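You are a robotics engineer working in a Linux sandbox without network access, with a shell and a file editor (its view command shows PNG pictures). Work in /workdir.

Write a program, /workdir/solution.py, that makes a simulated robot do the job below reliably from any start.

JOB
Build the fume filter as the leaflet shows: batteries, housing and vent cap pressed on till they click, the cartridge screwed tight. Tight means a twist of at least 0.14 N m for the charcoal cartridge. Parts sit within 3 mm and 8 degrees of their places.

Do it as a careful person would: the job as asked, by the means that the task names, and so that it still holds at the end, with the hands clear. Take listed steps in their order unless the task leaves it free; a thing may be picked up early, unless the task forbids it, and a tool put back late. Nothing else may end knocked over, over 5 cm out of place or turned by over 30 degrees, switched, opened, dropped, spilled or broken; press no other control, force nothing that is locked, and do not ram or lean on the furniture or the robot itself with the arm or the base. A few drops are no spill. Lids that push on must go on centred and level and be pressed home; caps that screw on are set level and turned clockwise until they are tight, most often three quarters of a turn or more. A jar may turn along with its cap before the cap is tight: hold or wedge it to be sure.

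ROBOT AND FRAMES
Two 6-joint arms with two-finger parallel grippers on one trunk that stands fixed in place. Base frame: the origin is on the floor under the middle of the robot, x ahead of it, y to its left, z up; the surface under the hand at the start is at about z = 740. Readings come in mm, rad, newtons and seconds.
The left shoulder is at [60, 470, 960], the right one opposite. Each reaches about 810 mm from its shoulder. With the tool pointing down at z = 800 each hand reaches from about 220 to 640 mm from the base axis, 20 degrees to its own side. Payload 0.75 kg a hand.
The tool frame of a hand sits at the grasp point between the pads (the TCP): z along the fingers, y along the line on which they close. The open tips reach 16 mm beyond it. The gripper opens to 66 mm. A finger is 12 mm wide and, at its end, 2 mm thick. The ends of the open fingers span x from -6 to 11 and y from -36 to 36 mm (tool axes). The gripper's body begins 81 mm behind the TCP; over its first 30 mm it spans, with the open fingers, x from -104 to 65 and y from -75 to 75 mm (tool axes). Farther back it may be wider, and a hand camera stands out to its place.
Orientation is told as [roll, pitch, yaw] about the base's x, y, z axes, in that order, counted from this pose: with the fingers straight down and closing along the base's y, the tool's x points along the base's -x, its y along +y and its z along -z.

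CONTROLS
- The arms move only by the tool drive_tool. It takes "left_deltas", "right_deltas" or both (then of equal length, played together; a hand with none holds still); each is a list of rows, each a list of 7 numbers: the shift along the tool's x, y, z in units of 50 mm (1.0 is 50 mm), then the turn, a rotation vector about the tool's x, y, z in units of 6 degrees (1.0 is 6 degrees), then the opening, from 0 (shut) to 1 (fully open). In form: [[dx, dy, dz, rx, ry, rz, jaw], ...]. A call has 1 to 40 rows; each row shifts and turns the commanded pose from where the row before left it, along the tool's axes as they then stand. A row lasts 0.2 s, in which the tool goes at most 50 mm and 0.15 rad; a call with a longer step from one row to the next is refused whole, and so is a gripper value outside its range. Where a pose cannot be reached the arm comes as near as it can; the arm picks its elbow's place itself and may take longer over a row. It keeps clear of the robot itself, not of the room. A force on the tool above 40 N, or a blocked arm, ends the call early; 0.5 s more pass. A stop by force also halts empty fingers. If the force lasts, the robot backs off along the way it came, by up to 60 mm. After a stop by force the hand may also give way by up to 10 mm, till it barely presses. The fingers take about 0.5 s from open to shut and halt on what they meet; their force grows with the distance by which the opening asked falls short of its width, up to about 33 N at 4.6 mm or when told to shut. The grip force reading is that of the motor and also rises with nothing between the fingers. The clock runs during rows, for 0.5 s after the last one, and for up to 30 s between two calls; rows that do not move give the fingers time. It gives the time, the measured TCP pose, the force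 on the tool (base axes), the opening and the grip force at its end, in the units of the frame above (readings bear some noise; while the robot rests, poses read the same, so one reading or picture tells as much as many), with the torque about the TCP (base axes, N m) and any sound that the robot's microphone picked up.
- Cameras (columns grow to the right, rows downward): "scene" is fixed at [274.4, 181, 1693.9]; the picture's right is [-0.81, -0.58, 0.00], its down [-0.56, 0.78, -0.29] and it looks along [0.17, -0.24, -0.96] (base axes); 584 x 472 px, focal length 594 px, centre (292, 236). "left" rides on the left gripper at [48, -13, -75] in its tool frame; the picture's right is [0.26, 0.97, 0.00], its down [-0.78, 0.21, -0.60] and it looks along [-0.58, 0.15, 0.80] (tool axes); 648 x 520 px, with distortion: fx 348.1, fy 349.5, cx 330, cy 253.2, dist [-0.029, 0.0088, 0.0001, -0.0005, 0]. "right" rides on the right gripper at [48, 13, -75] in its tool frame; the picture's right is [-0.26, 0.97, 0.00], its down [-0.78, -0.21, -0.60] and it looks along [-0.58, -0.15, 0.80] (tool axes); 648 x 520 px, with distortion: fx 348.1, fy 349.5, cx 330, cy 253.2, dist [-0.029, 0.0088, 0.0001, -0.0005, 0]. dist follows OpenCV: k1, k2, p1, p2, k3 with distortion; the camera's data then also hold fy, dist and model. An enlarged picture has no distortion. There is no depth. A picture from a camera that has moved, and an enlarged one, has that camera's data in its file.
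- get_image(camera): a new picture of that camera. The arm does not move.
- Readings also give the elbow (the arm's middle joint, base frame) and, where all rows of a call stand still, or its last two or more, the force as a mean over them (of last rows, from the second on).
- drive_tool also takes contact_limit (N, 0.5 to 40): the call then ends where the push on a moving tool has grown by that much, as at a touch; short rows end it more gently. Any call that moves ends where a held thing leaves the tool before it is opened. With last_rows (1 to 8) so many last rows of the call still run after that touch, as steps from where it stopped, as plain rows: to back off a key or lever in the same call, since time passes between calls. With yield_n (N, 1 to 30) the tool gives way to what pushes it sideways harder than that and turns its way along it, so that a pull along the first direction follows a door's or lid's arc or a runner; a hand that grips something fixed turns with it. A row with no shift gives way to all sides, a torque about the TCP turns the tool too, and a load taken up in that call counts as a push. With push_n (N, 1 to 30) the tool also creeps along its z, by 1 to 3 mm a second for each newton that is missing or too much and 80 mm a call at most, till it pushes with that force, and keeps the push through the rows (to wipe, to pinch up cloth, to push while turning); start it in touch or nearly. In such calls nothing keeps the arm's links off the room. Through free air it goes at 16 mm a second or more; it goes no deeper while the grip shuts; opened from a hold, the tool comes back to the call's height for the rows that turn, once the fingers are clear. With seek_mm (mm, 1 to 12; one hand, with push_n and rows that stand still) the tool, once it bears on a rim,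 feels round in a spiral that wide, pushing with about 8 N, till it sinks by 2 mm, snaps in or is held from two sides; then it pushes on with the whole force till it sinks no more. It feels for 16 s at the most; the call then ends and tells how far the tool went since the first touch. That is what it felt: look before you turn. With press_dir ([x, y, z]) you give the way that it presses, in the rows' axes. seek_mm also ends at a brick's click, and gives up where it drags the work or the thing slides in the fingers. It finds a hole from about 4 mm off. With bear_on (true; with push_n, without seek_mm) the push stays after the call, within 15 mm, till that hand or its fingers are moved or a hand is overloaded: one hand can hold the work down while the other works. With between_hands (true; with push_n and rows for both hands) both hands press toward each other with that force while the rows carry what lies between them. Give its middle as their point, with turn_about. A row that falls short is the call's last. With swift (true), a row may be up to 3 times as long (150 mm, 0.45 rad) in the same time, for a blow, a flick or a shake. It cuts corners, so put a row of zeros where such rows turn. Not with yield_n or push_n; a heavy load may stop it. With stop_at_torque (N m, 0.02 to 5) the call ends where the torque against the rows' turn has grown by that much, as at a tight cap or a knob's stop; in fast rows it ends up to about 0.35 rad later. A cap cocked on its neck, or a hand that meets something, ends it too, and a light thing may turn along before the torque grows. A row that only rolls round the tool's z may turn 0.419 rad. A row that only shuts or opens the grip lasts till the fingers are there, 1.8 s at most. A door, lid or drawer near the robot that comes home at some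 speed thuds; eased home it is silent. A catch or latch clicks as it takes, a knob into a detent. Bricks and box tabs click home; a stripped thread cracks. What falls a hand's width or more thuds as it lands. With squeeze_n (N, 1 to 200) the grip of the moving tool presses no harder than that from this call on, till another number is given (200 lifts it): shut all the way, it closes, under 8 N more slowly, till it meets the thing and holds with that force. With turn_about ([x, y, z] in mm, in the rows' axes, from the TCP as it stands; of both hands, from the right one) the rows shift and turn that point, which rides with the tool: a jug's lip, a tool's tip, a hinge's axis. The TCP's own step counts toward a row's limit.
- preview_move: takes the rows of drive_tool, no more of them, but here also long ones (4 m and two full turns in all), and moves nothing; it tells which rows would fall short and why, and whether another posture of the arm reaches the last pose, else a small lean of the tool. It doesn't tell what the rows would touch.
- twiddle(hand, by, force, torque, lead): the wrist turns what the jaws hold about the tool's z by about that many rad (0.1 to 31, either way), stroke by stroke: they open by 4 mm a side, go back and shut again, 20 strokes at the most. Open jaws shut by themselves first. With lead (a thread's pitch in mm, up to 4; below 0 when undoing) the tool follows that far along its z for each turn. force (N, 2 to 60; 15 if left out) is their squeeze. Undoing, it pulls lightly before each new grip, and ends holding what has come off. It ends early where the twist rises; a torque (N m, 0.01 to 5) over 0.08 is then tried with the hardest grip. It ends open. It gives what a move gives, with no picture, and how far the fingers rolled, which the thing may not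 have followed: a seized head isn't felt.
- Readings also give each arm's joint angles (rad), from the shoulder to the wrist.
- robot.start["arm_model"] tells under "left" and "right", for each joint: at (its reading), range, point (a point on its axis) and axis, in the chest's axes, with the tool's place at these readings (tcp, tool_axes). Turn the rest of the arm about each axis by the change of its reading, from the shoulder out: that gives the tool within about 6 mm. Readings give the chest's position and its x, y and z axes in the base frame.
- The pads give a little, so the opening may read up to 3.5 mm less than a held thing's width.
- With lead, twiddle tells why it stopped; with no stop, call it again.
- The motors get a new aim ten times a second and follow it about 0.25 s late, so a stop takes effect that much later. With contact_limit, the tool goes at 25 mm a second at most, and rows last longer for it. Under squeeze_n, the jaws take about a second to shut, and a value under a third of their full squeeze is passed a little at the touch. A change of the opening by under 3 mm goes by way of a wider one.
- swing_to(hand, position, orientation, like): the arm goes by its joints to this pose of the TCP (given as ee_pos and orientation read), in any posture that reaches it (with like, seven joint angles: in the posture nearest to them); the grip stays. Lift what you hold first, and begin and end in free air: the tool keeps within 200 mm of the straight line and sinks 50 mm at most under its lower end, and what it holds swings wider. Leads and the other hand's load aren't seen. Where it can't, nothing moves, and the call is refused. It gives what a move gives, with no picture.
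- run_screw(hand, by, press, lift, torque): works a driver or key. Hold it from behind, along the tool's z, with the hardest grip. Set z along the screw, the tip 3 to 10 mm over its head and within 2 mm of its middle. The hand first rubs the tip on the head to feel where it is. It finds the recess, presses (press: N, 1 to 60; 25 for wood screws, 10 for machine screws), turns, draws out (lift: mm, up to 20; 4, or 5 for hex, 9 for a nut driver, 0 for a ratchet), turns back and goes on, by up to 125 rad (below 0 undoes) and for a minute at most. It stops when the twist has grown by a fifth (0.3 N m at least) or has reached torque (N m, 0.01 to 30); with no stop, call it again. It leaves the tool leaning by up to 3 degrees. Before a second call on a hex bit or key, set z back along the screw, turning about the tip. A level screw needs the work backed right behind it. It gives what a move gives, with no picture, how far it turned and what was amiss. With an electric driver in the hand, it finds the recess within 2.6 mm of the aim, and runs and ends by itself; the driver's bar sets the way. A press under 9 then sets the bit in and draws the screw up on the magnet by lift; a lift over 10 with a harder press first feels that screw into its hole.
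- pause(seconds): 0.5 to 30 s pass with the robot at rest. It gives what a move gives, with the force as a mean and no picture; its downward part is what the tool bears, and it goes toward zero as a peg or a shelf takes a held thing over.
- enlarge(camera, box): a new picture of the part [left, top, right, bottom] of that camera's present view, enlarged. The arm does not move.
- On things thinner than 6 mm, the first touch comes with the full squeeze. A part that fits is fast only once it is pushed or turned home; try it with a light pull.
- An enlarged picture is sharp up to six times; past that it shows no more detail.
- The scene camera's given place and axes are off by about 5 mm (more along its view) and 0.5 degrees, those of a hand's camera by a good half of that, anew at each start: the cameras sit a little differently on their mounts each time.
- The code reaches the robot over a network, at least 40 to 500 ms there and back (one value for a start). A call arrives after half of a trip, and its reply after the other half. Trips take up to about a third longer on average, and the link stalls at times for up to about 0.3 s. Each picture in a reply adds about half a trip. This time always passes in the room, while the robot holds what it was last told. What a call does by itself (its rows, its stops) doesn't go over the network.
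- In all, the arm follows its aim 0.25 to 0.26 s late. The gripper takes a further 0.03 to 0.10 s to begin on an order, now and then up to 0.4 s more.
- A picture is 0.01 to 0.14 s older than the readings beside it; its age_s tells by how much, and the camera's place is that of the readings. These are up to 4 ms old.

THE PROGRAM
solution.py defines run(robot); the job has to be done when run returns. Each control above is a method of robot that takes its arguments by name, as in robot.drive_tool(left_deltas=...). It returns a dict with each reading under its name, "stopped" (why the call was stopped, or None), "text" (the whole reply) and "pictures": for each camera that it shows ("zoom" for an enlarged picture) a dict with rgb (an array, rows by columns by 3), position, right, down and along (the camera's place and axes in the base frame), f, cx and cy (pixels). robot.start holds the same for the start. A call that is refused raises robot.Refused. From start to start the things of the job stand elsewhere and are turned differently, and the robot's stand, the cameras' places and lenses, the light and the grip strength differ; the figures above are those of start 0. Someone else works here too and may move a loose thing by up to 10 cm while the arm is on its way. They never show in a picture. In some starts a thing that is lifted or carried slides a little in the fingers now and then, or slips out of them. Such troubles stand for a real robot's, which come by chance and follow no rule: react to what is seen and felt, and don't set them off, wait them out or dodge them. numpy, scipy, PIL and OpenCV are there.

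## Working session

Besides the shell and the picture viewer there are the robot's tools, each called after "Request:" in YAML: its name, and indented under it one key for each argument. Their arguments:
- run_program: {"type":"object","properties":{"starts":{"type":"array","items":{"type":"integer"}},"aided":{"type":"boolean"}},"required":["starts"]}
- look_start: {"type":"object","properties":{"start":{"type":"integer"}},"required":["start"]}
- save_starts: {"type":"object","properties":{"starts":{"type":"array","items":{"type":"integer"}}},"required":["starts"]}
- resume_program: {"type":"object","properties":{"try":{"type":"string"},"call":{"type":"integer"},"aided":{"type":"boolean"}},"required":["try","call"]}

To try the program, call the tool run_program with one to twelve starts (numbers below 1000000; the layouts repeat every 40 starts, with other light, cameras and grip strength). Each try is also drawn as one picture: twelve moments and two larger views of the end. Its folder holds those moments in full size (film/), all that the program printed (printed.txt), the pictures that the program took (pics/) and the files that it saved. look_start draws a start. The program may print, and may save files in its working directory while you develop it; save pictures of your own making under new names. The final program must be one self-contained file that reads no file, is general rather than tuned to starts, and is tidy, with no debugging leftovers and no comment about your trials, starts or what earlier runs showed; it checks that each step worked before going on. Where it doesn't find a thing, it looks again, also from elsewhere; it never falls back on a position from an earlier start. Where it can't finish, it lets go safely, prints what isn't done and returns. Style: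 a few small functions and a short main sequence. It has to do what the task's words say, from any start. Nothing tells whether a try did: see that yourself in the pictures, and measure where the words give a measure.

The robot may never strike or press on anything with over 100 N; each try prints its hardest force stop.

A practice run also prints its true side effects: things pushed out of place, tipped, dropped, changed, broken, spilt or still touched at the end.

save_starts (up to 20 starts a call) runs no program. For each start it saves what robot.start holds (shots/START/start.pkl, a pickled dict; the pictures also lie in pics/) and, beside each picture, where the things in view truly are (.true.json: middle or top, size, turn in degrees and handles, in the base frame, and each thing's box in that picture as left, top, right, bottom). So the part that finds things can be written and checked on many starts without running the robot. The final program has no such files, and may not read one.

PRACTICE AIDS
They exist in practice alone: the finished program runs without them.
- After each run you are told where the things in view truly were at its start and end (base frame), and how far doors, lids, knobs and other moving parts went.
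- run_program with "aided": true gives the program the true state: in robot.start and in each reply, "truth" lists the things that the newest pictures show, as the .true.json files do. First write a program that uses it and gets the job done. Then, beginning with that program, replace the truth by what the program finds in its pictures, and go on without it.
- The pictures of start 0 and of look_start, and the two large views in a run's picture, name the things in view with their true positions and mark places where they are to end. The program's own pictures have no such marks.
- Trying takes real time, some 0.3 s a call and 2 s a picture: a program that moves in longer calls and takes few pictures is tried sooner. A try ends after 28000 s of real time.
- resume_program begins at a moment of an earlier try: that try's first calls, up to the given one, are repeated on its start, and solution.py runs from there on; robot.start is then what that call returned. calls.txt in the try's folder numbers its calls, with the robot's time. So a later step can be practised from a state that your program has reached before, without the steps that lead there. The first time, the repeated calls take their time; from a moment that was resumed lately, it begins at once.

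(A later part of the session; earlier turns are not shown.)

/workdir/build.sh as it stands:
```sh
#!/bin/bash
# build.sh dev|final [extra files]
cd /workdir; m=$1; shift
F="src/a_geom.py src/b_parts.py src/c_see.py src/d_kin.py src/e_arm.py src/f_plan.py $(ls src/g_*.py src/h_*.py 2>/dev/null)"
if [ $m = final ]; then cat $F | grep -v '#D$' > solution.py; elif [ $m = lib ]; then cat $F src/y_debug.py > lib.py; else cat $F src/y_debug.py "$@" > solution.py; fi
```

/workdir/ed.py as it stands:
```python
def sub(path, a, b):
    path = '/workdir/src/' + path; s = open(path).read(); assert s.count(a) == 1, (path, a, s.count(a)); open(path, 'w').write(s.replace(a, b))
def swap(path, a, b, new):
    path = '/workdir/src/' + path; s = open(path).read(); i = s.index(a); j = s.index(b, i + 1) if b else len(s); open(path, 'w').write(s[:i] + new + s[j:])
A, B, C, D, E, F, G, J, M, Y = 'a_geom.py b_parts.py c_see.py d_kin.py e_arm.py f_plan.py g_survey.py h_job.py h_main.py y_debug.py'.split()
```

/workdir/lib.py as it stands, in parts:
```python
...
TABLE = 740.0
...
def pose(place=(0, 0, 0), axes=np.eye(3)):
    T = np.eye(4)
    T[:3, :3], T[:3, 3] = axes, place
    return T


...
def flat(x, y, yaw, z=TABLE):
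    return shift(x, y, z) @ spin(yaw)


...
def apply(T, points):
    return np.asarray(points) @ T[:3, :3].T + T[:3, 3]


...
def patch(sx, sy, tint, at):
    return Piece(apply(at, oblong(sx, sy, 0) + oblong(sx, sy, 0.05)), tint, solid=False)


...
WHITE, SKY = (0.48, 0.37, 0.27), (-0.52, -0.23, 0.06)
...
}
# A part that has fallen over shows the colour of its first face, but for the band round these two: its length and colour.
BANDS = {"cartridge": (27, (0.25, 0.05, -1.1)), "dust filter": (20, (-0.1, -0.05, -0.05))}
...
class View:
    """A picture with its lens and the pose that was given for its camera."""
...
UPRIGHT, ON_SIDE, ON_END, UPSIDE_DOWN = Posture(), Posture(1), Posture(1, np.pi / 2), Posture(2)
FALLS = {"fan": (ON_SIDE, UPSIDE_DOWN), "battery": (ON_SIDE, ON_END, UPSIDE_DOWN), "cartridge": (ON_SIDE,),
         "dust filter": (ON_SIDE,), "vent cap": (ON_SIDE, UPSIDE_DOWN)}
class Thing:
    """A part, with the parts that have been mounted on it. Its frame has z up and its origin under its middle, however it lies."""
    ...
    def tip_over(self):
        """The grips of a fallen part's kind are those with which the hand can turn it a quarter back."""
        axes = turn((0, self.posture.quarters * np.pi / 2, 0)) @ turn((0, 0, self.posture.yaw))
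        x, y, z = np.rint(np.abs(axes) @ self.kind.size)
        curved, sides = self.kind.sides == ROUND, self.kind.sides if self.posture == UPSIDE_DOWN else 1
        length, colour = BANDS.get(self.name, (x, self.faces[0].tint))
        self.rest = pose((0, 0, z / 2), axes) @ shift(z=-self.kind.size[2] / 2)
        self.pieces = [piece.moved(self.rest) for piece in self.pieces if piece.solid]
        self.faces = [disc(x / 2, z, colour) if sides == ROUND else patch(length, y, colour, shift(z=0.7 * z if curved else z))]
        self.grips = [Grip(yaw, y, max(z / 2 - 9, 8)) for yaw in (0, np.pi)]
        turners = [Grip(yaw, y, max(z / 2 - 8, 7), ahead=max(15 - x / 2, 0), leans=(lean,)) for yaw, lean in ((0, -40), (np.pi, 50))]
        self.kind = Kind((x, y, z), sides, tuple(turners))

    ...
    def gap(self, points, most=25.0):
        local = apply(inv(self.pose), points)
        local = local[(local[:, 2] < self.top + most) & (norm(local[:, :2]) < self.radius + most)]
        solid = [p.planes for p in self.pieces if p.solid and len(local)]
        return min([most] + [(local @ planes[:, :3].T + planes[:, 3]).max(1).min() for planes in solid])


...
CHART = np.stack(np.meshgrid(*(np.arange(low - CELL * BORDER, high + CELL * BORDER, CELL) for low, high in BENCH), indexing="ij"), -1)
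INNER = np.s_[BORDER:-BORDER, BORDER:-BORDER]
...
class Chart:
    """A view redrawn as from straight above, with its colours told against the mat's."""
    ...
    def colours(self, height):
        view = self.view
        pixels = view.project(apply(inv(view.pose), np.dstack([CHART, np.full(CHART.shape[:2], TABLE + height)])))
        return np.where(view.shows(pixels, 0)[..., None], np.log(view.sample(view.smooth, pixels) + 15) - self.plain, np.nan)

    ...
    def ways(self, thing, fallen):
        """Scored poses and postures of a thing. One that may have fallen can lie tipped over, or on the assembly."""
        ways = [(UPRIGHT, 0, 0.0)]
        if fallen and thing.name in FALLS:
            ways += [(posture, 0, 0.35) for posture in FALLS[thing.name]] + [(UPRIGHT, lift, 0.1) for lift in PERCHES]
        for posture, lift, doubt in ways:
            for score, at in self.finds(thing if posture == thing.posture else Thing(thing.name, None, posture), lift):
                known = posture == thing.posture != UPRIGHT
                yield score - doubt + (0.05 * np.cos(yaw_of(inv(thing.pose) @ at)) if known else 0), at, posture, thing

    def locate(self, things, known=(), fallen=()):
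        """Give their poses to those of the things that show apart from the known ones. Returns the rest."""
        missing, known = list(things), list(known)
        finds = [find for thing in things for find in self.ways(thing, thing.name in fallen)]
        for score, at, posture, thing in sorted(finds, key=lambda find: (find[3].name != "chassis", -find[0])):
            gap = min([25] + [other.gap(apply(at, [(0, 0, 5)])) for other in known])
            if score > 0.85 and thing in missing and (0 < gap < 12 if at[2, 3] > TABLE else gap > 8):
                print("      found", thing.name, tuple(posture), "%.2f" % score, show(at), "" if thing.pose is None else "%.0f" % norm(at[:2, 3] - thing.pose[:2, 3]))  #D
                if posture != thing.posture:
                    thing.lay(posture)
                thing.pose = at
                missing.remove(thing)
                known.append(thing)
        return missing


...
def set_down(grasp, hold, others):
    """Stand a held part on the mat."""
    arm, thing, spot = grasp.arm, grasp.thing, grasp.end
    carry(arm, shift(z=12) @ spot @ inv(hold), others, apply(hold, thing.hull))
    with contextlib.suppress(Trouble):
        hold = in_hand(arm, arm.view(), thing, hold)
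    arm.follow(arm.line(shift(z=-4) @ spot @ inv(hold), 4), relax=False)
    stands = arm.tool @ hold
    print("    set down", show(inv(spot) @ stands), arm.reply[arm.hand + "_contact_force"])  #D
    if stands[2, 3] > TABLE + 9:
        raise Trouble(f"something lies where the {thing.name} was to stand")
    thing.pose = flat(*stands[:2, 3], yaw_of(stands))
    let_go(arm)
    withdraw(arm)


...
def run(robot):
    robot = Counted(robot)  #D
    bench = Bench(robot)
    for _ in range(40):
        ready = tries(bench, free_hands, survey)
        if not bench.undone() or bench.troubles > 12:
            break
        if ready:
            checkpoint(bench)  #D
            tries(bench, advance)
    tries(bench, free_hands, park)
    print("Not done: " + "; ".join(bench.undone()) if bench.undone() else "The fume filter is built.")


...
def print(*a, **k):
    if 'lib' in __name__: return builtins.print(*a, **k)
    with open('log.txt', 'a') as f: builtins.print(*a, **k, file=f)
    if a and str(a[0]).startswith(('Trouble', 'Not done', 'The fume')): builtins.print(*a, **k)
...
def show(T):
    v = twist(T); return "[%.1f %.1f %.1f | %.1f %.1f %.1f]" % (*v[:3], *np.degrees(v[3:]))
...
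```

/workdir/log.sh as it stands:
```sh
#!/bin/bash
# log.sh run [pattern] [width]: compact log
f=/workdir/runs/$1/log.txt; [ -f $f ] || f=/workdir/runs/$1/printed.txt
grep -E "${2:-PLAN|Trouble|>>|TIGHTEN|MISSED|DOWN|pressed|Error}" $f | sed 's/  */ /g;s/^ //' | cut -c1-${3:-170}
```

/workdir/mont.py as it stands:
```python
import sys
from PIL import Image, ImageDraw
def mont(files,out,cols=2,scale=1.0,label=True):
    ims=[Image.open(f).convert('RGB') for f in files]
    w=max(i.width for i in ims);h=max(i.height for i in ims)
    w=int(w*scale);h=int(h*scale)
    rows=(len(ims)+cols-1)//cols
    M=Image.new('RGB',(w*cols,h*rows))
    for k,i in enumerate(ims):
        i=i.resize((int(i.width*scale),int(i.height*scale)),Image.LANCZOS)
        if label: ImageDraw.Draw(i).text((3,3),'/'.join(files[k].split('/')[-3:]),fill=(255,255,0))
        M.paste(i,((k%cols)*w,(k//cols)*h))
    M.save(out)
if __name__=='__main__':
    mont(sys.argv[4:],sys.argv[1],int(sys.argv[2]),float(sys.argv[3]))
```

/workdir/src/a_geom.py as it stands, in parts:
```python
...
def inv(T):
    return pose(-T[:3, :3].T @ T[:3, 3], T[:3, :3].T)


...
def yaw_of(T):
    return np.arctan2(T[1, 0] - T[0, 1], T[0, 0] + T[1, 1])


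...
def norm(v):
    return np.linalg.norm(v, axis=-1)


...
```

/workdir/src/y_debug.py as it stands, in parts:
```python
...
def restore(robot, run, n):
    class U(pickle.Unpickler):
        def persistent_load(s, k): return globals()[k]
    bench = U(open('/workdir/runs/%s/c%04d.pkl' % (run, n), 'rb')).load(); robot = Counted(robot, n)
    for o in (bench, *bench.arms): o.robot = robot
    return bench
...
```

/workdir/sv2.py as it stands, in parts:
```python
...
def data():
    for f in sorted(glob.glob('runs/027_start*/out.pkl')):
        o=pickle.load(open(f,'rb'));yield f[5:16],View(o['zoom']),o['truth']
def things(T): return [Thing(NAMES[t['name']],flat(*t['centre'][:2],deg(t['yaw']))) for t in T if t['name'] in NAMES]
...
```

```bash
cd /workdir && ls runs/038_start0/pics | grep zoom | head -50; ls runs/038_start0/z*.jpg runs/038_start7/z*.jpg; grep -E "TRUTH" runs/038_start0/log.txt runs/038_start7/log.txt | cut -c1-260; cat sv2.py
```

```text
004_zoom.json
004_zoom.png
063_zoom.json
063_zoom.png
089_zoom.json
089_zoom.png
168_zoom.json
168_zoom.png
192_zoom.json
192_zoom.png
220_zoom.json
220_zoom.png
286_zoom.json
286_zoom.png
287_zoom.json
287_zoom.png
runs/038_start0/z003.jpg
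runs/038_start0/z048.jpg
runs/038_start0/z069.jpg
runs/038_start0/z137.jpg
runs/038_start0/z159.jpg
runs/038_start0/z185.jpg
runs/038_start0/z245.jpg
runs/038_start0/z246.jpg
runs/038_start7/z003.jpg
runs/038_start7/z046.jpg
runs/038_start7/z087.jpg
runs/038_start7/z152.jpg
runs/038_start7/z173.jpg
runs/038_start7/z195.jpg
runs/038_start7/z265.jpg
runs/038_start7/z266.jpg
runs/038_start0/log.txt:TRUTH 3 chas 424,88,0 y-176; fan 285,28,0 y108; dust 381,178,0 y-50; batt 353,-168,0 y166; batt 431,-168,0 y161; hous 572,159,0 y91; cart 457,-100,0 y-93; vent 567,-230,0 y59;
runs/038_start0/log.txt:TRUTH 48 chas 424,88,0 y-176; fan 289,-1,0 y-89 TILT180; dust 381,178,0 y-50; batt 353,-168,0 y166; batt 431,-168,0 y161; hous 572,159,0 y91; cart 457,-100,0 y-93; vent 567,-230,0 y59;
runs/038_start0/log.txt:TRUTH 69 chas 424,88,0 y-176; fan 289,-1,0 y-89 TILT180; dust 381,178,0 y-50; batt 353,-168,0 y166; batt 290,-75,0 y-89 TILT90; hous 572,159,0 y91; cart 457,-100,0 y-93; vent 567,-230,0 y59;
runs/038_start0/log.txt:TRUTH 137 chas 424,88,0 y-176; fan 289,-1,0 y-89 TILT180; dust 381,178,0 y-50; batt 291,-153,0 y88 TILT180; batt 290,-75,0 y-89 TILT90; hous 572,159,0 y91; cart 457,-100,0 y-93; vent 567,-230,0 y59;
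runs/038_start0/log.txt:TRUTH 159 chas 424,88,0 y-176; fan 289,-1,0 y-89 TILT180; dust 381,178,0 y-50; batt 291,-153,0 y88 TILT180; batt 290,-75,0 y-89 TILT90; hous 572,159,0 y91; cart 288,74,-6 y180 TILT90; vent 567,-230,0 y59;
runs/038_start0/log.txt:TRUTH 185 chas 424,88,0 y-176; fan 289,-1,0 y-89 TILT180; dust 420,-78,-7 y179 TILT90; batt 291,-153,0 y88 TILT180; batt 290,-75,0 y-89 TILT90; hous 572,159,0 y91; cart 288,74,-6 y180 TILT90; vent 567,-230,0 y59;
runs/038_start0/log.txt:TRUTH 245 chas 424,88,0 y-176; fan 289,-1,0 y-89 TILT180; dust 420,-78,-7 y179 TILT90; batt 291,-153,0 y88 TILT180; batt 290,-75,0 y-89 TILT90; hous 572,159,0 y91; cart 288,74,-6 y180 TILT90; vent 362,-27,0 y68 TILT180;
runs/038_start0/log.txt:TRUTH 246 chas 424,88,0 y-176; fan 289,-1,0 y-89 TILT180; dust 420,-78,-7 y179 TILT90; batt 291,-153,0 y88 TILT180; batt 290,-75,0 y-89 TILT90; hous 572,159,0 y91; cart 288,74,-6 y180 TILT90; vent 362,-27,0 y68 TILT180;
runs/038_start7/log.txt:TRUTH 3 chas 430,-38,0 y106; fan 442,-212,0 y40; dust 463,168,0 y-141; batt 537,-207,0 y29; batt 319,-96,0 y-125; hous 583,104,0 y41; cart 551,-13,0 y31; vent 564,-123,0 y21;
runs/038_start7/log.txt:TRUTH 46 chas 430,-38,0 y106; fan 302,99,0 y-178 TILT180; dust 463,168,0 y-141; batt 537,-207,0 y29; batt 319,-96,0 y-125; hous 583,104,0 y41; cart 551,-13,0 y31; vent 564,-123,0 y21;
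runs/038_start7/log.txt:TRUTH 87 chas 430,-38,0 y106; fan 302,99,0 y-178 TILT180; dust 463,168,0 y-141; batt 306,-3,0 y92 TILT90; batt 319,-96,0 y-125; hous 583,104,0 y41; cart 551,-13,0 y31; vent 564,-123,0 y21;
runs/038_start7/log.txt:TRUTH 152 chas 430,-38,0 y106; fan 302,99,0 y-178 TILT180; dust 463,168,0 y-141; batt 306,-3,0 y92 TILT90; batt 301,-82,0 y-90 TILT180; hous 583,104,0 y41; cart 551,-13,0 y31; vent 564,-123,0 y21;
runs/038_start7/log.txt:TRUTH 173 chas 430,-38,0 y106; fan 302,99,0 y-178 TILT180; dust 463,168,0 y-141; batt 306,-3,0 y92 TILT90; batt 301,-82,0 y-90 TILT180; hous 583,104,0 y41; cart 336,-180,-10 y-179 TILT90; vent 564,-123,0 y21;
runs/038_start7/log.txt:TRUTH 195 chas 430,-38,0 y106; fan 302,99,0 y-178 TILT180; dust 411,96,-7 y1 TILT90; batt 306,-3,0 y92 TILT90; batt 301,-82,0 y-90 TILT180; hous 583,104,0 y41; cart 336,-180,-10 y-179 TILT90; vent 564,-123,0 y21;
runs/038_start7/log.txt:TRUTH 265 chas 430,-38,0 y106; fan 302,99,0 y-178 TILT180; dust 411,96,-7 y1 TILT90; batt 306,-3,0 y92 TILT90; batt 301,-82,0 y-90 TILT180; hous 583,104,0 y41; cart 336,-180,-10 y-179 TILT90; vent 358,154,0 y109 TILT180;
runs/038_start7/log.txt:TRUTH 266 chas 430,-38,0 y106; fan 302,99,0 y-178 TILT180; dust 411,96,-7 y1 TILT90; batt 306,-3,0 y92 TILT90; batt 301,-82,0 y-90 TILT180; hous 583,104,0 y41; cart 336,-180,-10 y-179 TILT90; vent 358,154,0 y109 TILT180;
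from lib import *
import glob,json
def data():
    for f in sorted(glob.glob('runs/027_start*/out.pkl')):
        o=pickle.load(open(f,'rb'));yield f[5:16],View(o['zoom']),o['truth']
def things(T): return [Thing(NAMES[t['name']],flat(*t['centre'][:2],deg(t['yaw']))) for t in T if t['name'] in NAMES]
if __name__=='__main__':
    R={}
    spots={'chassis':{'grey':[(x,y,10) for x in(-50,-20,0,20,50) for y in(-28,28)],'pcb':[(x,y,10) for x in(-55,-35,35,55) for y in(-12,0,12)]},
     'fan':{'frame':[(x,y,20) for x in(-16,16) for y in(-16,16)],'rim':ring(17,20),'blade':ring(12,20),'hub':ring(4,20)},
     'battery':{'green':[(x,y,22) for x in(-8,0,8) for y in(-14,14)],'label':[(x,0,22) for x in(-6,0,6)]},
     'housing':{'white':[(x,y,30) for x in(-60,-40,40,60) for y in(-20,20)]},'cartridge':{'top':ring(18,56),'mid':ring(8,50)},'dust filter':{'blue':ring(12,20)},'vent cap':{'rim':ring(22,25),'mid':ring(14,25)}}
    for n,v,T in data():
        x,y=np.meshgrid(np.arange(300,560,4.),np.arange(-130,170,4.));px=lambda P,F=np.eye(4):np.log(v.sample(v.smooth,v.project(apply(inv(v.pose)@F,P))[None])[0]+15)
        mat=np.median(px(np.c_[x.ravel(),y.ravel(),0*x.ravel()+740]),0);print(n,np.exp(mat)-15)
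        for t in things(T):
            g=inv(v.pose)@t.pose;F,s=refine(v,t.pieces,slide(v,t.pieces,g,14)[0][1],g,[10,10,1,.01,.01,.02],reaches=(4,3,2,2))
            for k,P in spots[t.name].items(): R.setdefault(t.name+' '+k,[]).append(np.median(px(P,v.pose@F),0)-mat)
    np.set_printoptions(precision=2)
    for k,a in R.items(): a=np.array(a);print(k,a.mean(0),'bright sd %.2f'%a.mean(1).std(),'chroma sd',(a-a.mean(1,keepdims=True)).std(0))
```

```bash
cd /workdir && ./build.sh lib && cat > sv4.py <<'E'
from lib import *
import json,sys
from PIL import Image
def load(run,n):
    d=json.load(open(f'runs/{run}/pics/{n:03d}_zoom.json')); d['rgb']=np.array(Image.open(f'runs/{run}/pics/{n:03d}_zoom.png').convert('RGB')); return d
if __name__=='__main__':
    import glob
    for run in ('038_start0','038_start7'):
        f=sorted(glob.glob(f'runs/{run}/pics/*_zoom.json'))[-1]; d=load(run,int(f.split('/')[-1][:3]))
        print({k:v for k,v in d.items() if k!='rgb'})
        v=View(d); ch=Chart(v)
        for name in FALLS:
            t=Thing(name,flat(0,0,0))
            r=sorted(ch.ways(t,True),key=lambda f:-f[0])
            print(name,[ '%.2f %s %s'%(s,show(at),tuple(np.round(p,1))) for s,at,p,_ in r[:4]])
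        c=ch.colours(10)[INNER]+ch.plain
        im=np.nan_to_num(np.exp(c)-15).clip(0,255).astype('u1')
        cv2.imwrite(f'tmp/{run}_chart.png',cv2.resize(im[::-1,::-1,::-1],None,fx=3,fy=3))
        cv2.imwrite(f'tmp/{run}_zoom.png',d['rgb'][...,::-1])
E
python sv4.py; python mont.py m.png 2 1.0 tmp/038_start0_zoom.png tmp/038_start7_zoom.png
```

```text
{'position': [274.4, 181.0, 1693.9], 'right': [-0.8118, -0.584, 0.0], 'down': [-0.5583, 0.7761, -0.2934], 'along': [0.1713, -0.2382, -0.956], 'f': 635.5, 'cx': 312.5, 'cy': 220.5, 'age_s': 0.041}
fan []
battery ['1.13 [293.2 -74.5 740.0 | 0.0 0.0 89.9] (np.float64(1.0), np.float64(0.0))', '1.13 [293.3 -75.0 740.0 | 0.0 0.0 -89.1] (np.float64(1.0), np.float64(0.0))', '0.95 [295.3 -153.0 740.0 | 0.0 0.0 88.9] (np.float64(2.0), np.float64(0.0))', '0.87 [293.2 -75.0 740.0 | 0.0 0.0 89.7] (np.float64(2.0), np.float64(0.0))']
cartridge ['1.07 [291.0 72.2 740.0 | -0.0 -0.0 -90.3] (np.float64(1.0), np.float64(0.0))', '0.95 [291.0 78.6 740.0 | 0.0 0.0 90.0] (np.float64(1.0), np.float64(0.0))', '0.64 [297.3 7.5 740.0 | 0.0 0.0 3.0] (np.float64(0.0), np.float64(0.0))', '0.54 [297.2 11.1 754.0 | 0.0 0.0 3.6] (np.float64(0.0), np.float64(0.0))']
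dust filter ['0.39 [590.2 70.8 740.0 | -0.0 -0.0 -176.9] (np.float64(1.0), np.float64(0.0))', '0.34 [589.7 70.5 740.0 | 0.0 0.0 2.1] (np.float64(1.0), np.float64(0.0))', '0.31 [263.5 -239.9 740.0 | -0.0 -0.0 -178.5] (np.float64(1.0), np.float64(0.0))', '0.29 [262.6 -240.0 740.0 | 0.0 0.0 1.8] (np.float64(1.0), np.float64(0.0))']
vent cap ['1.10 [365.6 -28.0 740.0 | 0.0 0.0 0.8] (np.float64(2.0), np.float64(0.0))', '0.93 [365.6 -28.1 740.0 | 0.0 0.0 1.8] (np.float64(0.0), np.float64(0.0))', '0.77 [364.2 -24.9 754.0 | 0.0 0.0 3.8] (np.float64(0.0), np.float64(0.0))', '0.67 [290.8 74.3 740.0 | 0.0 0.0 89.5] (np.float64(1.0), np.float64(0.0))']
{'position': [218.5, 175.5, 1733.6], 'right': [-0.8051, -0.5932, 0.0], 'down': [-0.5598, 0.7598, -0.3305], 'along': [0.1961, -0.2661, -0.9438], 'f': 645.2, 'cx': 343.7, 'cy': 195.4, 'age_s': 0.096}
fan []
battery ['1.12 [310.2 -1.7 740.0 | 0.0 0.0 91.5] (np.float64(1.0), np.float64(0.0))', '1.12 [310.1 -2.1 740.0 | 0.0 0.0 -88.7] (np.float64(1.0), np.float64(0.0))', '0.96 [304.2 -81.7 740.0 | 0.0 0.0 89.6] (np.float64(2.0), np.float64(0.0))', '0.92 [310.3 -2.9 740.0 | 0.0 0.0 92.9] (np.float64(0.0), np.float64(0.0))']
cartridge ['1.08 [338.8 -181.0 740.0 | 0.0 0.0 -89.3] (np.float64(1.0), np.float64(0.0))', '0.90 [338.9 -175.0 740.0 | 0.0 0.0 90.6] (np.float64(1.0), np.float64(0.0))', '0.69 [305.4 104.3 740.0 | 0.0 0.0 -0.2] (np.float64(0.0), np.float64(0.0))', '0.60 [326.4 -143.6 836.0 | 0.0 0.0 -1.4] (np.float64(0.0), np.float64(0.0))']
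dust filter ['0.43 [319.7 170.6 740.0 | -0.0 -0.0 -90.8] (np.float64(1.0), np.float64(0.0))', '0.43 [641.1 160.4 740.0 | 0.0 0.0 1.7] (np.float64(1.0), np.float64(0.0))', '0.41 [319.8 169.8 740.0 | 0.0 0.0 89.1] (np.float64(1.0), np.float64(0.0))', '0.33 [310.5 -32.7 740.0 | 0.0 0.0 -2.3] (np.float64(1.0), np.float64(0.0))']
vent cap ['1.05 [364.0 153.9 740.0 | 0.0 0.0 -3.2] (np.float64(2.0), np.float64(0.0))', '0.81 [364.1 153.9 740.0 | 0.0 0.0 6.7] (np.float64(0.0), np.float64(0.0))', '0.72 [362.0 154.2 754.0 | 0.0 0.0 5.7] (np.float64(0.0), np.float64(0.0))', '0.67 [338.9 -178.8 740.0 | 0.0 0.0 -89.1] (np.float64(1.0), np.float64(0.0))']
```

View /workdir/m.png

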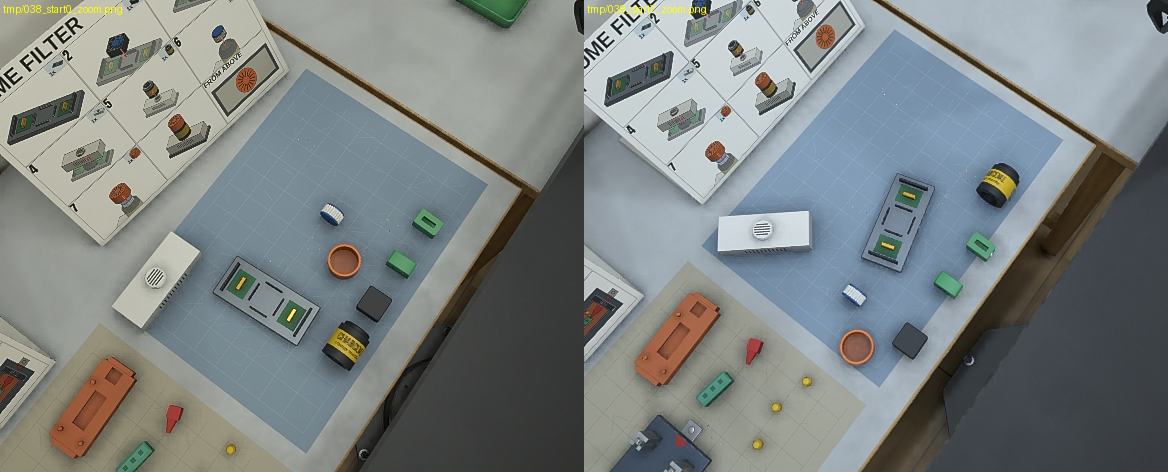

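```bash
cd /workdir && cat > sv5.py <<'E'
from sv4 import *
import glob
np.set_printoptions(precision=2)
P={'038_start0':dict(fan=(292,0,20,12),dust=(423,-78,30,5),cart=(291,72,48,10),batt=(293,-75,26,7),cap=(365,-28,25,16)),
   '038_start7':dict(fan=(305,100,20,12),dust=(414,97,30,5),cart=(339,-181,48,10),batt=(310,-2,26,7),cap=(364,154,25,16))}
for run in P:
    f=sorted(glob.glob(f'runs/{run}/pics/*_zoom.json'))[-1]; d=load(run,int(f.split('/')[-1][:3])); ch=Chart(View(d))
    for k,(x,y,z,r) in P[run].items():
        c=ch.colours(z)[norm(CHART-(x,y))<r]; print(run,k,np.median(c,0),c.std(0))
E
python sv5.py
```

```text
038_start0 fan [-0.49 -0.58 -0.64] [0.01 0.   0.  ]
038_start0 dust [0.49 0.39 0.28] [0.02 0.02 0.02]
038_start0 cart [ 0.21 -0.02 -0.81] [0.15 0.15 0.17]
038_start0 batt [-0.15  0.16 -0.21] [0.01 0.   0.01]
038_start0 cap [ 0.11 -0.36 -0.64] [0.1  0.11 0.13]
038_start7 fan [-0.51 -0.59 -0.65] [0. 0. 0.]
038_start7 dust [0.48 0.36 0.26] [0.01 0.01 0.02]
038_start7 cart [ 0.34  0.09 -0.87] [0.13 0.13 0.15]
038_start7 batt [-0.16  0.15 -0.19] [0.02 0.01 0.02]
038_start7 cap [ 0.12 -0.36 -0.62] [0.04 0.04 0.05]
```

```bash
cd /workdir && python - <<'E'
from ed import *
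swap(B,"# A part that has fallen over shows",None,'''# A part that has fallen over shows the colour of its first face, but for these: the length and the colour of what they show.
FLANKS = {"fan": (40, (-0.57, -0.66, -0.72)), "cartridge": (27, (0.3, 0.05, -0.87)), "dust filter": (15, WHITE)}
''')
sub(F,"BANDS.get(self.name, (x, self.faces[0].tint))","FLANKS.get(self.name, (x, self.faces[0].tint))")
sub(F,"patch(length, y, colour,","patch(min(length, x), y, colour,")
E
./build.sh lib; python sv4.py | grep -v position | sed 's/np.float64//g;s/ | -*0.0 -*0.0/ |/g' | cut -c1-250
cat > sv6.py <<'E'
from lib import *
import sv2
for n,v,T in sv2.data():
    ch=Chart(v); th=sv2.things(T); true={t:t.pose.copy() for t in th}
    out=[]
    for name in FALLS:
        t=Thing(name,flat(0,0,0))
        r=sorted(ch.ways(t,True),key=lambda f:-f[0])
        good=lambda at,p: p==UPRIGHT and at[2,3]==TABLE and any(x.name==name and norm(x.pose[:2,3]-at[:2,3])<15 for x in th)
        g=[f for f in r if good(f[1],f[2])]; b=[f for f in r if not good(f[1],f[2])]
        near=lambda at: [x.name[:4] for x in th if x.gap(apply(at,[(0,0,5)]))<8]
        out.append('%s %.2f / %s'%(name[:4],g[0][0] if g else 0, '%.2f q%d z%d %s'%(b[0][0],b[0][2].quarters,b[0][1][2,3]-740,near(b[0][1])) if b else '-'))
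    print(n,*out,sep=' | ',flush=True)
E
time python sv6.py
```

```text
fan ['1.21 [292.7 -2.0 740.0 | 90.5] ((2.0), (0.0))', '0.65 [282.9 2.2 740.0 | 179.9] ((1.0), (0.0))', '0.62 [295.7 97.9 740.0 | -88.6] ((1.0), (0.0))', '0.60 [295.9 96.5 740.0 | 91.3] ((1.0), (0.0))']
battery ['1.13 [293.2 -74.5 740.0 | 89.9] ((1.0), (0.0))', '1.13 [293.3 -75.0 740.0 | -89.1] ((1.0), (0.0))', '0.95 [295.3 -153.0 740.0 | 88.9] ((2.0), (0.0))', '0.87 [293.2 -75.0 740.0 | 89.7] ((2.0), (0.0))']
cartridge ['1.06 [291.0 72.2 740.0 | -90.3] ((1.0), (0.0))', '0.93 [291.0 78.6 740.0 | 90.0] ((1.0), (0.0))', '0.64 [297.3 7.5 740.0 | 3.0] ((0.0), (0.0))', '0.54 [297.2 11.1 754.0 | 3.6] ((0.0), (0.0))']
dust filter ['1.00 [422.6 -78.5 740.0 | 89.9] ((1.0), (0.0))', '0.96 [422.4 -77.7 740.0 | -90.6] ((1.0), (0.0))', '0.11 [557.4 105.0 740.0 | 177.8] ((1.0), (0.0))', '0.11 [557.3 104.9 740.0 | -1.6] ((1.0), (0.0))']
vent cap ['1.10 [365.6 -28.0 740.0 | 0.8] ((2.0), (0.0))', '0.93 [365.6 -28.1 740.0 | 1.8] ((0.0), (0.0))', '0.77 [364.2 -24.9 754.0 | 3.8] ((0.0), (0.0))', '0.67 [290.8 74.3 740.0 | 89.5] ((1.0), (0.0))']
fan ['1.31 [306.7 99.6 740.0 | -2.2] ((2.0), (0.0))', '0.85 [305.0 110.0 740.0 | 89.1] ((1.0), (0.0))', '0.79 [304.9 111.1 740.0 | -88.6] ((1.0), (0.0))', '0.52 [343.2 -151.6 740.0 | -126.6] ((1.0), (0.0))']
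battery ['1.12 [310.2 -1.7 740.0 | 91.5] ((1.0), (0.0))', '1.12 [310.1 -2.1 740.0 | -88.7] ((1.0), (0.0))', '0.96 [304.2 -81.7 740.0 | 89.6] ((2.0), (0.0))', '0.92 [310.3 -2.9 740.0 | 92.9] ((0.0), (0.0))']
cartridge ['1.19 [338.8 -181.0 740.0 | -89.3] ((1.0), (0.0))', '1.01 [338.8 -174.9 740.0 | 90.7] ((1.0), (0.0))', '0.69 [305.4 104.3 740.0 | -0.2] ((0.0), (0.0))', '0.60 [326.4 -143.6 836.0 | -1.4] ((0.0), (0.0))']
dust filter ['1.15 [415.4 95.5 740.0 | 89.6] ((1.0), (0.0))', '1.14 [415.4 96.2 740.0 | -89.5] ((1.0), (0.0))', '0.20 [537.2 82.9 740.0 | 135.6] ((1.0), (0.0))', '0.11 [537.6 82.6 740.0 | -42.7] ((1.0), (0.0))']
vent cap ['1.05 [364.0 153.9 740.0 | -3.2] ((2.0), (0.0))', '0.81 [364.1 153.9 740.0 | 6.7] ((0.0), (0.0))', '0.72 [362.0 154.2 754.0 | 5.7] ((0.0), (0.0))', '0.67 [338.9 -178.8 740.0 | -89.1] ((1.0), (0.0))']
027_start40 | fan 1.43 / 1.35 q0 z14 ['fan'] | batt 1.56 / 1.45 q0 z14 ['batt'] | cart 1.50 / 1.47 q0 z14 ['cart'] | dust 1.55 / 1.32 q0 z14 ['dust'] | vent 1.55 / 1.52 q0 z14 ['vent']
027_start41 | fan 1.44 / 1.38 q0 z14 ['fan'] | batt 1.63 / 1.53 q0 z14 ['batt'] | cart 1.41 / 1.26 q0 z14 ['cart'] | dust 1.49 / 1.30 q0 z14 ['dust'] | vent 1.56 / 1.43 q0 z14 ['vent']
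027_start42 | fan 1.39 / 1.31 q0 z14 ['fan'] | batt 1.55 / 1.47 q0 z14 ['batt'] | cart 1.45 / 1.32 q0 z14 ['cart'] | dust 1.63 / 1.28 q0 z14 ['dust'] | vent 1.43 / 1.35 q0 z14 ['vent']
027_start43 | fan 1.43 / 1.32 q0 z14 ['fan'] | batt 1.62 / 1.54 q0 z14 ['batt'] | cart 1.58 / 1.41 q0 z14 ['cart'] | dust 1.54 / 1.40 q0 z14 ['dust'] | vent 1.45 / 1.37 q0 z14 ['vent']
027_start44 | fan 1.40 / 1.29 q0 z14 ['fan'] | batt 1.54 / 1.56 q0 z0 ['batt'] | cart 1.52 / 1.39 q0 z14 ['cart'] | dust 1.39 / 1.27 q0 z14 ['dust'] | vent 1.40 / 1.35 q0 z14 ['vent']
027_start45 | fan 1.37 / 1.29 q0 z14 ['fan'] | batt 1.51 / 1.40 q0 z14 ['batt'] | cart 1.54 / 1.47 q0 z14 ['cart'] | dust 1.63 / 1.40 q0 z14 ['dust'] | vent 1.47 / 1.35 q2 z0 ['vent']
027_start46 | fan 1.44 / 1.32 q0 z14 ['fan'] | batt 1.58 / 1.42 q0 z14 ['batt'] | cart 1.38 / 1.19 q0 z14 ['cart'] | dust 1.59 / 1.40 q0 z14 ['dust'] | vent 1.33 / 1.23 q0 z14 ['vent']
027_start47 | fan 1.46 / 1.31 q0 z14 ['fan'] | batt 1.58 / 1.50 q0 z44 [] | cart 1.58 / 1.46 q0 z14 ['cart'] | dust 1.63 / 1.40 q0 z14 ['dust'] | vent 1.43 / 1.41 q2 z0 ['vent']
027_start48 | fan 1.43 / 1.29 q0 z14 ['fan'] | batt 1.68 / 1.57 q0 z14 ['batt'] | cart 1.61 / 1.51 q0 z14 ['cart'] | dust 1.72 / 1.23 q0 z14 ['dust'] | vent 1.43 / 1.32 q0 z14 ['vent']
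027_start49 | fan 1.45 / 1.31 q0 z14 ['fan'] | batt 1.61 / 1.47 q0 z14 ['batt'] | cart 1.44 / 1.07 q0 z14 ['cart'] | dust 1.59 / 1.31 q0 z14 ['dust'] | vent 1.42 / 1.36 q2 z0 ['vent']
real	0m18.400s
user	0m18.645s
sys	0m0.178s
```

```bash
cd /workdir && python - <<'E'
from ed import *
sub(G,"(posture, 0, 0.35)","(posture, 0, 0.42)")
sub(G,'''                known = posture == thing.posture != UPRIGHT
                yield score - doubt + (0.05 * np.cos(yaw_of(inv(thing.pose) @ at)) if known else 0), at, posture, thing
''','''                as_before = 0.05 * np.cos(yaw_of(inv(thing.pose) @ at)) if posture == thing.posture != UPRIGHT else 0
                if score > 0.85 + doubt / 2:
                    yield score - doubt + as_before, at, posture, thing
''')
sub(G,"if score > 0.85 and thing in missing and","if thing in missing and")
sub(J,"if stands[2, 3] > TABLE + 9:","if stands[2, 3] > TABLE + 13:")
sub(M,"for _ in range(40):","for _ in range(60):")
E
cat > x4.py <<'E'


_run = run
def run(robot):
    global Bench
    b = restore(robot, *FROM); B = Bench; Bench = lambda r: b
    _run(robot)
E
(cat x4.py; echo "FROM = ('038_start0', 252)") > tmp/x.py; ./build.sh dev tmp/x.py; ls runs/038_start0/c*.pkl runs/038_start7/c*.pkl; tail -3 runs/038_start0/calls.txt | cut -c1-150
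```

```text
runs/038_start0/c0252.pkl
runs/038_start7/c0272.pkl
250 561.5 s drive_tool
251 561.8 s get_image
252 567.4 s drive_tool
```

Request:
resume_program:
  try: "038_start0"
  call: 252
  aided: true

```text
start 0: the program ran to its end; ended at 2153 s after 768 calls; force stops 0; side effects: none; picture: runs/039_start0/film.png
truly, at the start (base frame, mm): filter chassis middle [424.0, 88.0, 750.0], turned -176.0 degrees; filter fan middle [285.0, 28.0, 750.0], turned 108.0 degrees; dust filter middle [381.0, 178.0, 750.0], turned -50.0 degrees; battery pack middle [353.0, -168.0, 751.0], turned 166.0 degrees; battery pack middle [431.0, -168.0, 751.0], turned 161.0 degrees; filter housing middle [572.0, 159.0, 760.0], turned 91.0 degrees; charcoal cartridge middle [457.0, -100.0, 768.0], turned -93.0 degrees; vent cap middle [567.0, -230.0, 752.0], turned 59.0 degrees; locating cone middle [338.0, 287.0, 748.0], turned 90.0 degrees; locating cone middle [350.0, 341.0, 748.0], turned 90.0 degrees; pouring gate middle [430.0, 303.0, 749.0], turned -70.0 degrees; locating cone middle [338.0, 395.0, 748.0], turned 90.0 degrees; filter leaflet middle [749.0, -52.0, 873.0], turned -97.0 degrees; printed tram middle [438.0, 375.0, 751.0], turned -98.0 degrees
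truly, at the end (base frame, mm): filter chassis middle [422.0, 91.0, 750.0], turned -179.0 degrees; filter housing middle [422.0, 91.0, 771.0], turned -179.0 degrees; charcoal cartridge middle [422.0, 91.0, 812.0], turned -34.0 degrees; vent cap middle [422.0, 91.0, 846.0], turned -66.0 degrees; printed tram middle [438.0, 375.0, 751.0], turned -98.0 degrees; locating cone middle [338.0, 287.0, 748.0], turned 90.0 degrees; pouring gate middle [430.0, 303.0, 749.0], turned -70.0 degrees; scrap tray middle [496.0, -605.0, 753.0], turned 0.0 degrees; parting bed middle [533.0, 355.0, 751.0], turned -87.0 degrees
The fume filter is built.
```

```bash
cd /workdir; ./log.sh 039_start0 "PLAN|Trouble|>>|TIGHTEN|MISSED|TIPS|PULL|set down|check|found.*\([12]," 120 | awk '!/found/ || c++<8'; grep -o "held [a-z ]* 0\.[0-4][0-9]" runs/039_start0/log.txt | sort | uniq -c
```

```text
found fan (2, 0.0) 1.15 [292.7 -2.0 740.0 | 0.0 0.0 90.5] 3
found battery (1, 0.0) 1.11 [293.3 -74.5 740.0 | 0.0 0.0 90.3] 0
found vent cap (2, 0.0) 1.08 [365.6 -28.0 740.0 | 0.0 0.0 0.9] 0
found cartridge (1, 0.0) 1.05 [291.0 72.2 740.0 | -0.0 -0.0 -90.4] 0
found battery (2, 0.0) 0.94 [295.3 -153.0 740.0 | 0.0 0.0 89.0] 0
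found dust filter (1, 0.0) 0.93 [422.6 -78.5 740.0 | 0.0 0.0 89.9] 8
PLAN fan 3.7L16/40(1.5,2.1)[292,-1>340,200] False 253
set down [2.8 -1.7 0.7 | -0.3 -0.4 0.5] [-6.0, 6.4, 11.7]
found fan (2, 0.0) 1.21 [340.8 195.1 740.0 | 0.0 0.0 31.4] 2
found battery (1, 0.0) 1.10 [293.3 -74.6 740.0 | 0.0 0.0 89.7] 0
PLAN fan 9.0L50/40(1.6,-1.0) RIGHTS[340,195>290,0] False 276
set down [2.2 2.1 -1.7 | 0.3 -0.3 0.1] [-2.4, 4.6, 4.8]
PLAN fan 3.5L16/40(1.5,2.1)[296,4>290,200] False 298
set down [-0.2 -4.9 3.3 | -0.8 -0.1 -0.1] [-5.9, 7.8, 19.1]
PLAN fan 10.8L-40/40(2.0,1.2) RIGHTS[290,194>390,200] False 319
set down [2.2 2.1 0.4 | -0.1 -0.3 0.4] [-7.2, 3.0, 11.9]
PLAN fan 0.6L8/40(1.9,1.3) True 342
PLAN battery 9.5R-40/40(2.4,0.9) RIGHTS[295,-152>390,-150] False 370
set down [2.4 -1.7 0.1 | 0.2 -0.5 -0.3] [-6.3, -2.2, 10.9]
PLAN battery 3.1R0/40(1.6,2.1)[293,-74>290,-200] False 396
set down [0.3 1.9 -0.8 | 0.4 0.0 -0.2] [-5.3, -6.2, 11.6]
PLAN battery 8.2R50/40(1.9,1.1) RIGHTS[292,-198>290,-100] False 419
set down [2.6 -4.0 1.9 | -0.6 -0.7 -0.4] [-6.5, -7.3, 13.7]
PLAN battery 9.7R-40/40(1.9,-1.0) RIGHTS[292,-97>290,-25] False 443
set down [5.9 -2.2 2.3 | -0.0 -0.9 0.1] [-4.4, -4.6, 9.6]
PLAN battery 4.1R8/40(1.5,2.1)[289,-20>290,-200] False 464
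set down [0.3 2.5 -1.1 | 0.1 0.1 0.2] [-4.3, -4.5, 8.0]
PLAN battery 8.2R50/40(1.9,1.1) RIGHTS[293,-195>290,-100] False 484
set down [1.2 -1.5 1.2 | -0.5 -0.4 0.0] [-3.6, -2.8, 10.8]
PLAN battery 3.1R0/40(1.6,2.1)[389,-148>290,-200] False 506
set down [-0.4 3.8 0.3 | 0.3 0.2 0.0] [-5.7, -5.9, 11.3]
PLAN battery 7.8R-40/40(2.0,-1.0) RIGHTS[293,-195>290,-25] False 525
set down [3.6 -0.5 3.0 | 0.2 -1.0 0.1] [-3.9, -5.3, 10.5]
PLAN battery 1.8L24/40(1.2,1.4) True 548
>> 1268.8 left ['heard: snap']
PLAN battery 1.8L8/40(1.3,1.5) True 582
>> 1333.3 left ['heard: snap']
PLAN housing 3.1L24/56(1.0,1.5) True 619
check [0.2 -0.4 -0.1 | 0.2 0.2 -0.1]
PULL 15.600000000000023 [1.5, -2.2, -1.5]
MISSED
>> 1418.0 left ['heard: snap']
PLAN cartridge 7.5R-40/50(1.6,1.0) RIGHTS[291,72>290,-75] False 663
set down [3.0 -1.3 0.6 | -0.1 -0.6 -0.0] [-6.3, -5.4, 9.1]
PLAN cartridge 3.8L16/50(1.2,2.2)[286,-73>340,200] False 687
set down [1.3 -0.5 0.6 | -0.2 0.1 0.1] [-6.1, 7.7, 14.3]
PLAN cartridge 0.3L0/50(1.9,1.2) True 711
check [-1.1 -0.6 -0.4 | 0.2 0.3 0.1]
0.37 0.55 TIGHTEN ['0.37', '0.55'] [-2.1, 1.9, 6.9] 48.5
PLAN dust filter 3.3R8/34(1.3,2.0)[422,-78>315,-200] False 821
set down [-0.7 1.3 -1.2 | 0.2 0.0 0.3] [-4.2, -5.5, 7.4]
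PLAN dust filter 6.6R-40/34(1.8,0.7) RIGHTS[326,-184>290,0] False 846
set down [2.9 -4.9 3.8 | -0.2 -0.4 -0.1] [-6.2, -7.4, 11.2]
PLAN dust filter 0.3L8/34(1.4,1.3) True 871
PLAN vent cap 5.9R-40/50(1.8,0.6) RIGHTS[365,-28>290,0] False 900
set down [2.7 -1.0 1.1 | -0.0 -0.5 -0.1] [-7.1, -7.9, 9.4]
PLAN vent cap 3.2L8/50(1.4,2.2)[284,0>290,200] False 922
set down [-4.0 -2.7 -0.3 | -0.1 0.4 0.0] [-1.4, 1.1, 15.0]
PLAN vent cap 6.3L-40/50(2.4,-1.0) RIGHTS[295,194>290,-75] False 945
set down [2.2 -4.8 -1.8 | -1.3 -0.4 -0.0] [3.9, -3.4, 5.1]
PLAN vent cap 0.8L16/50(1.2,1.5) True 975
>> 2145.3 left ['heard: snap']
TIPS True -1.0
```

View /workdir/runs/039_start0/film.png

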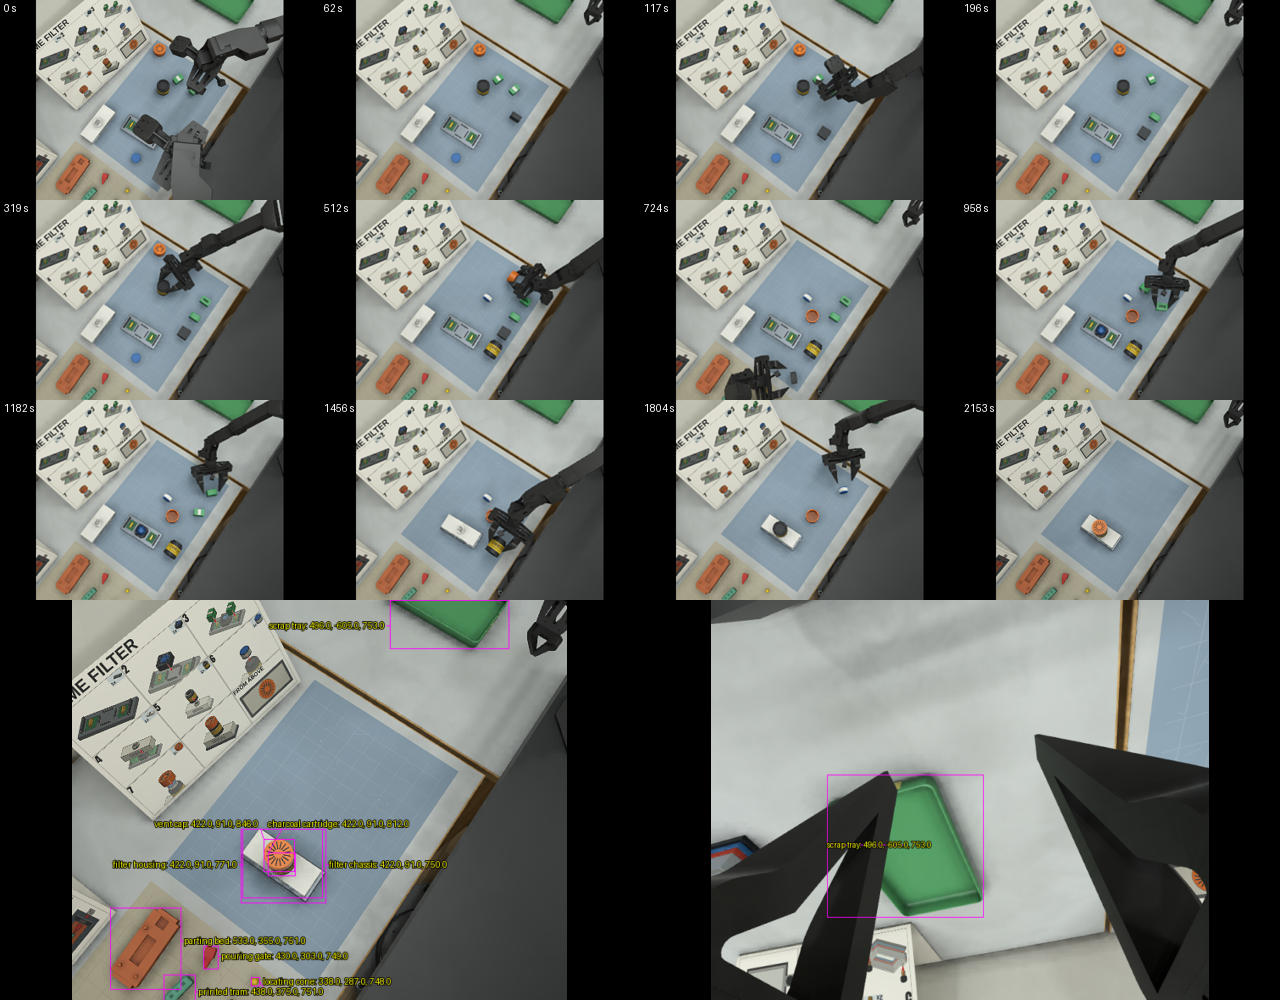

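```bash
cd /workdir && ./build.sh dev && cp -r src src_040
```

```text
(no output)
```

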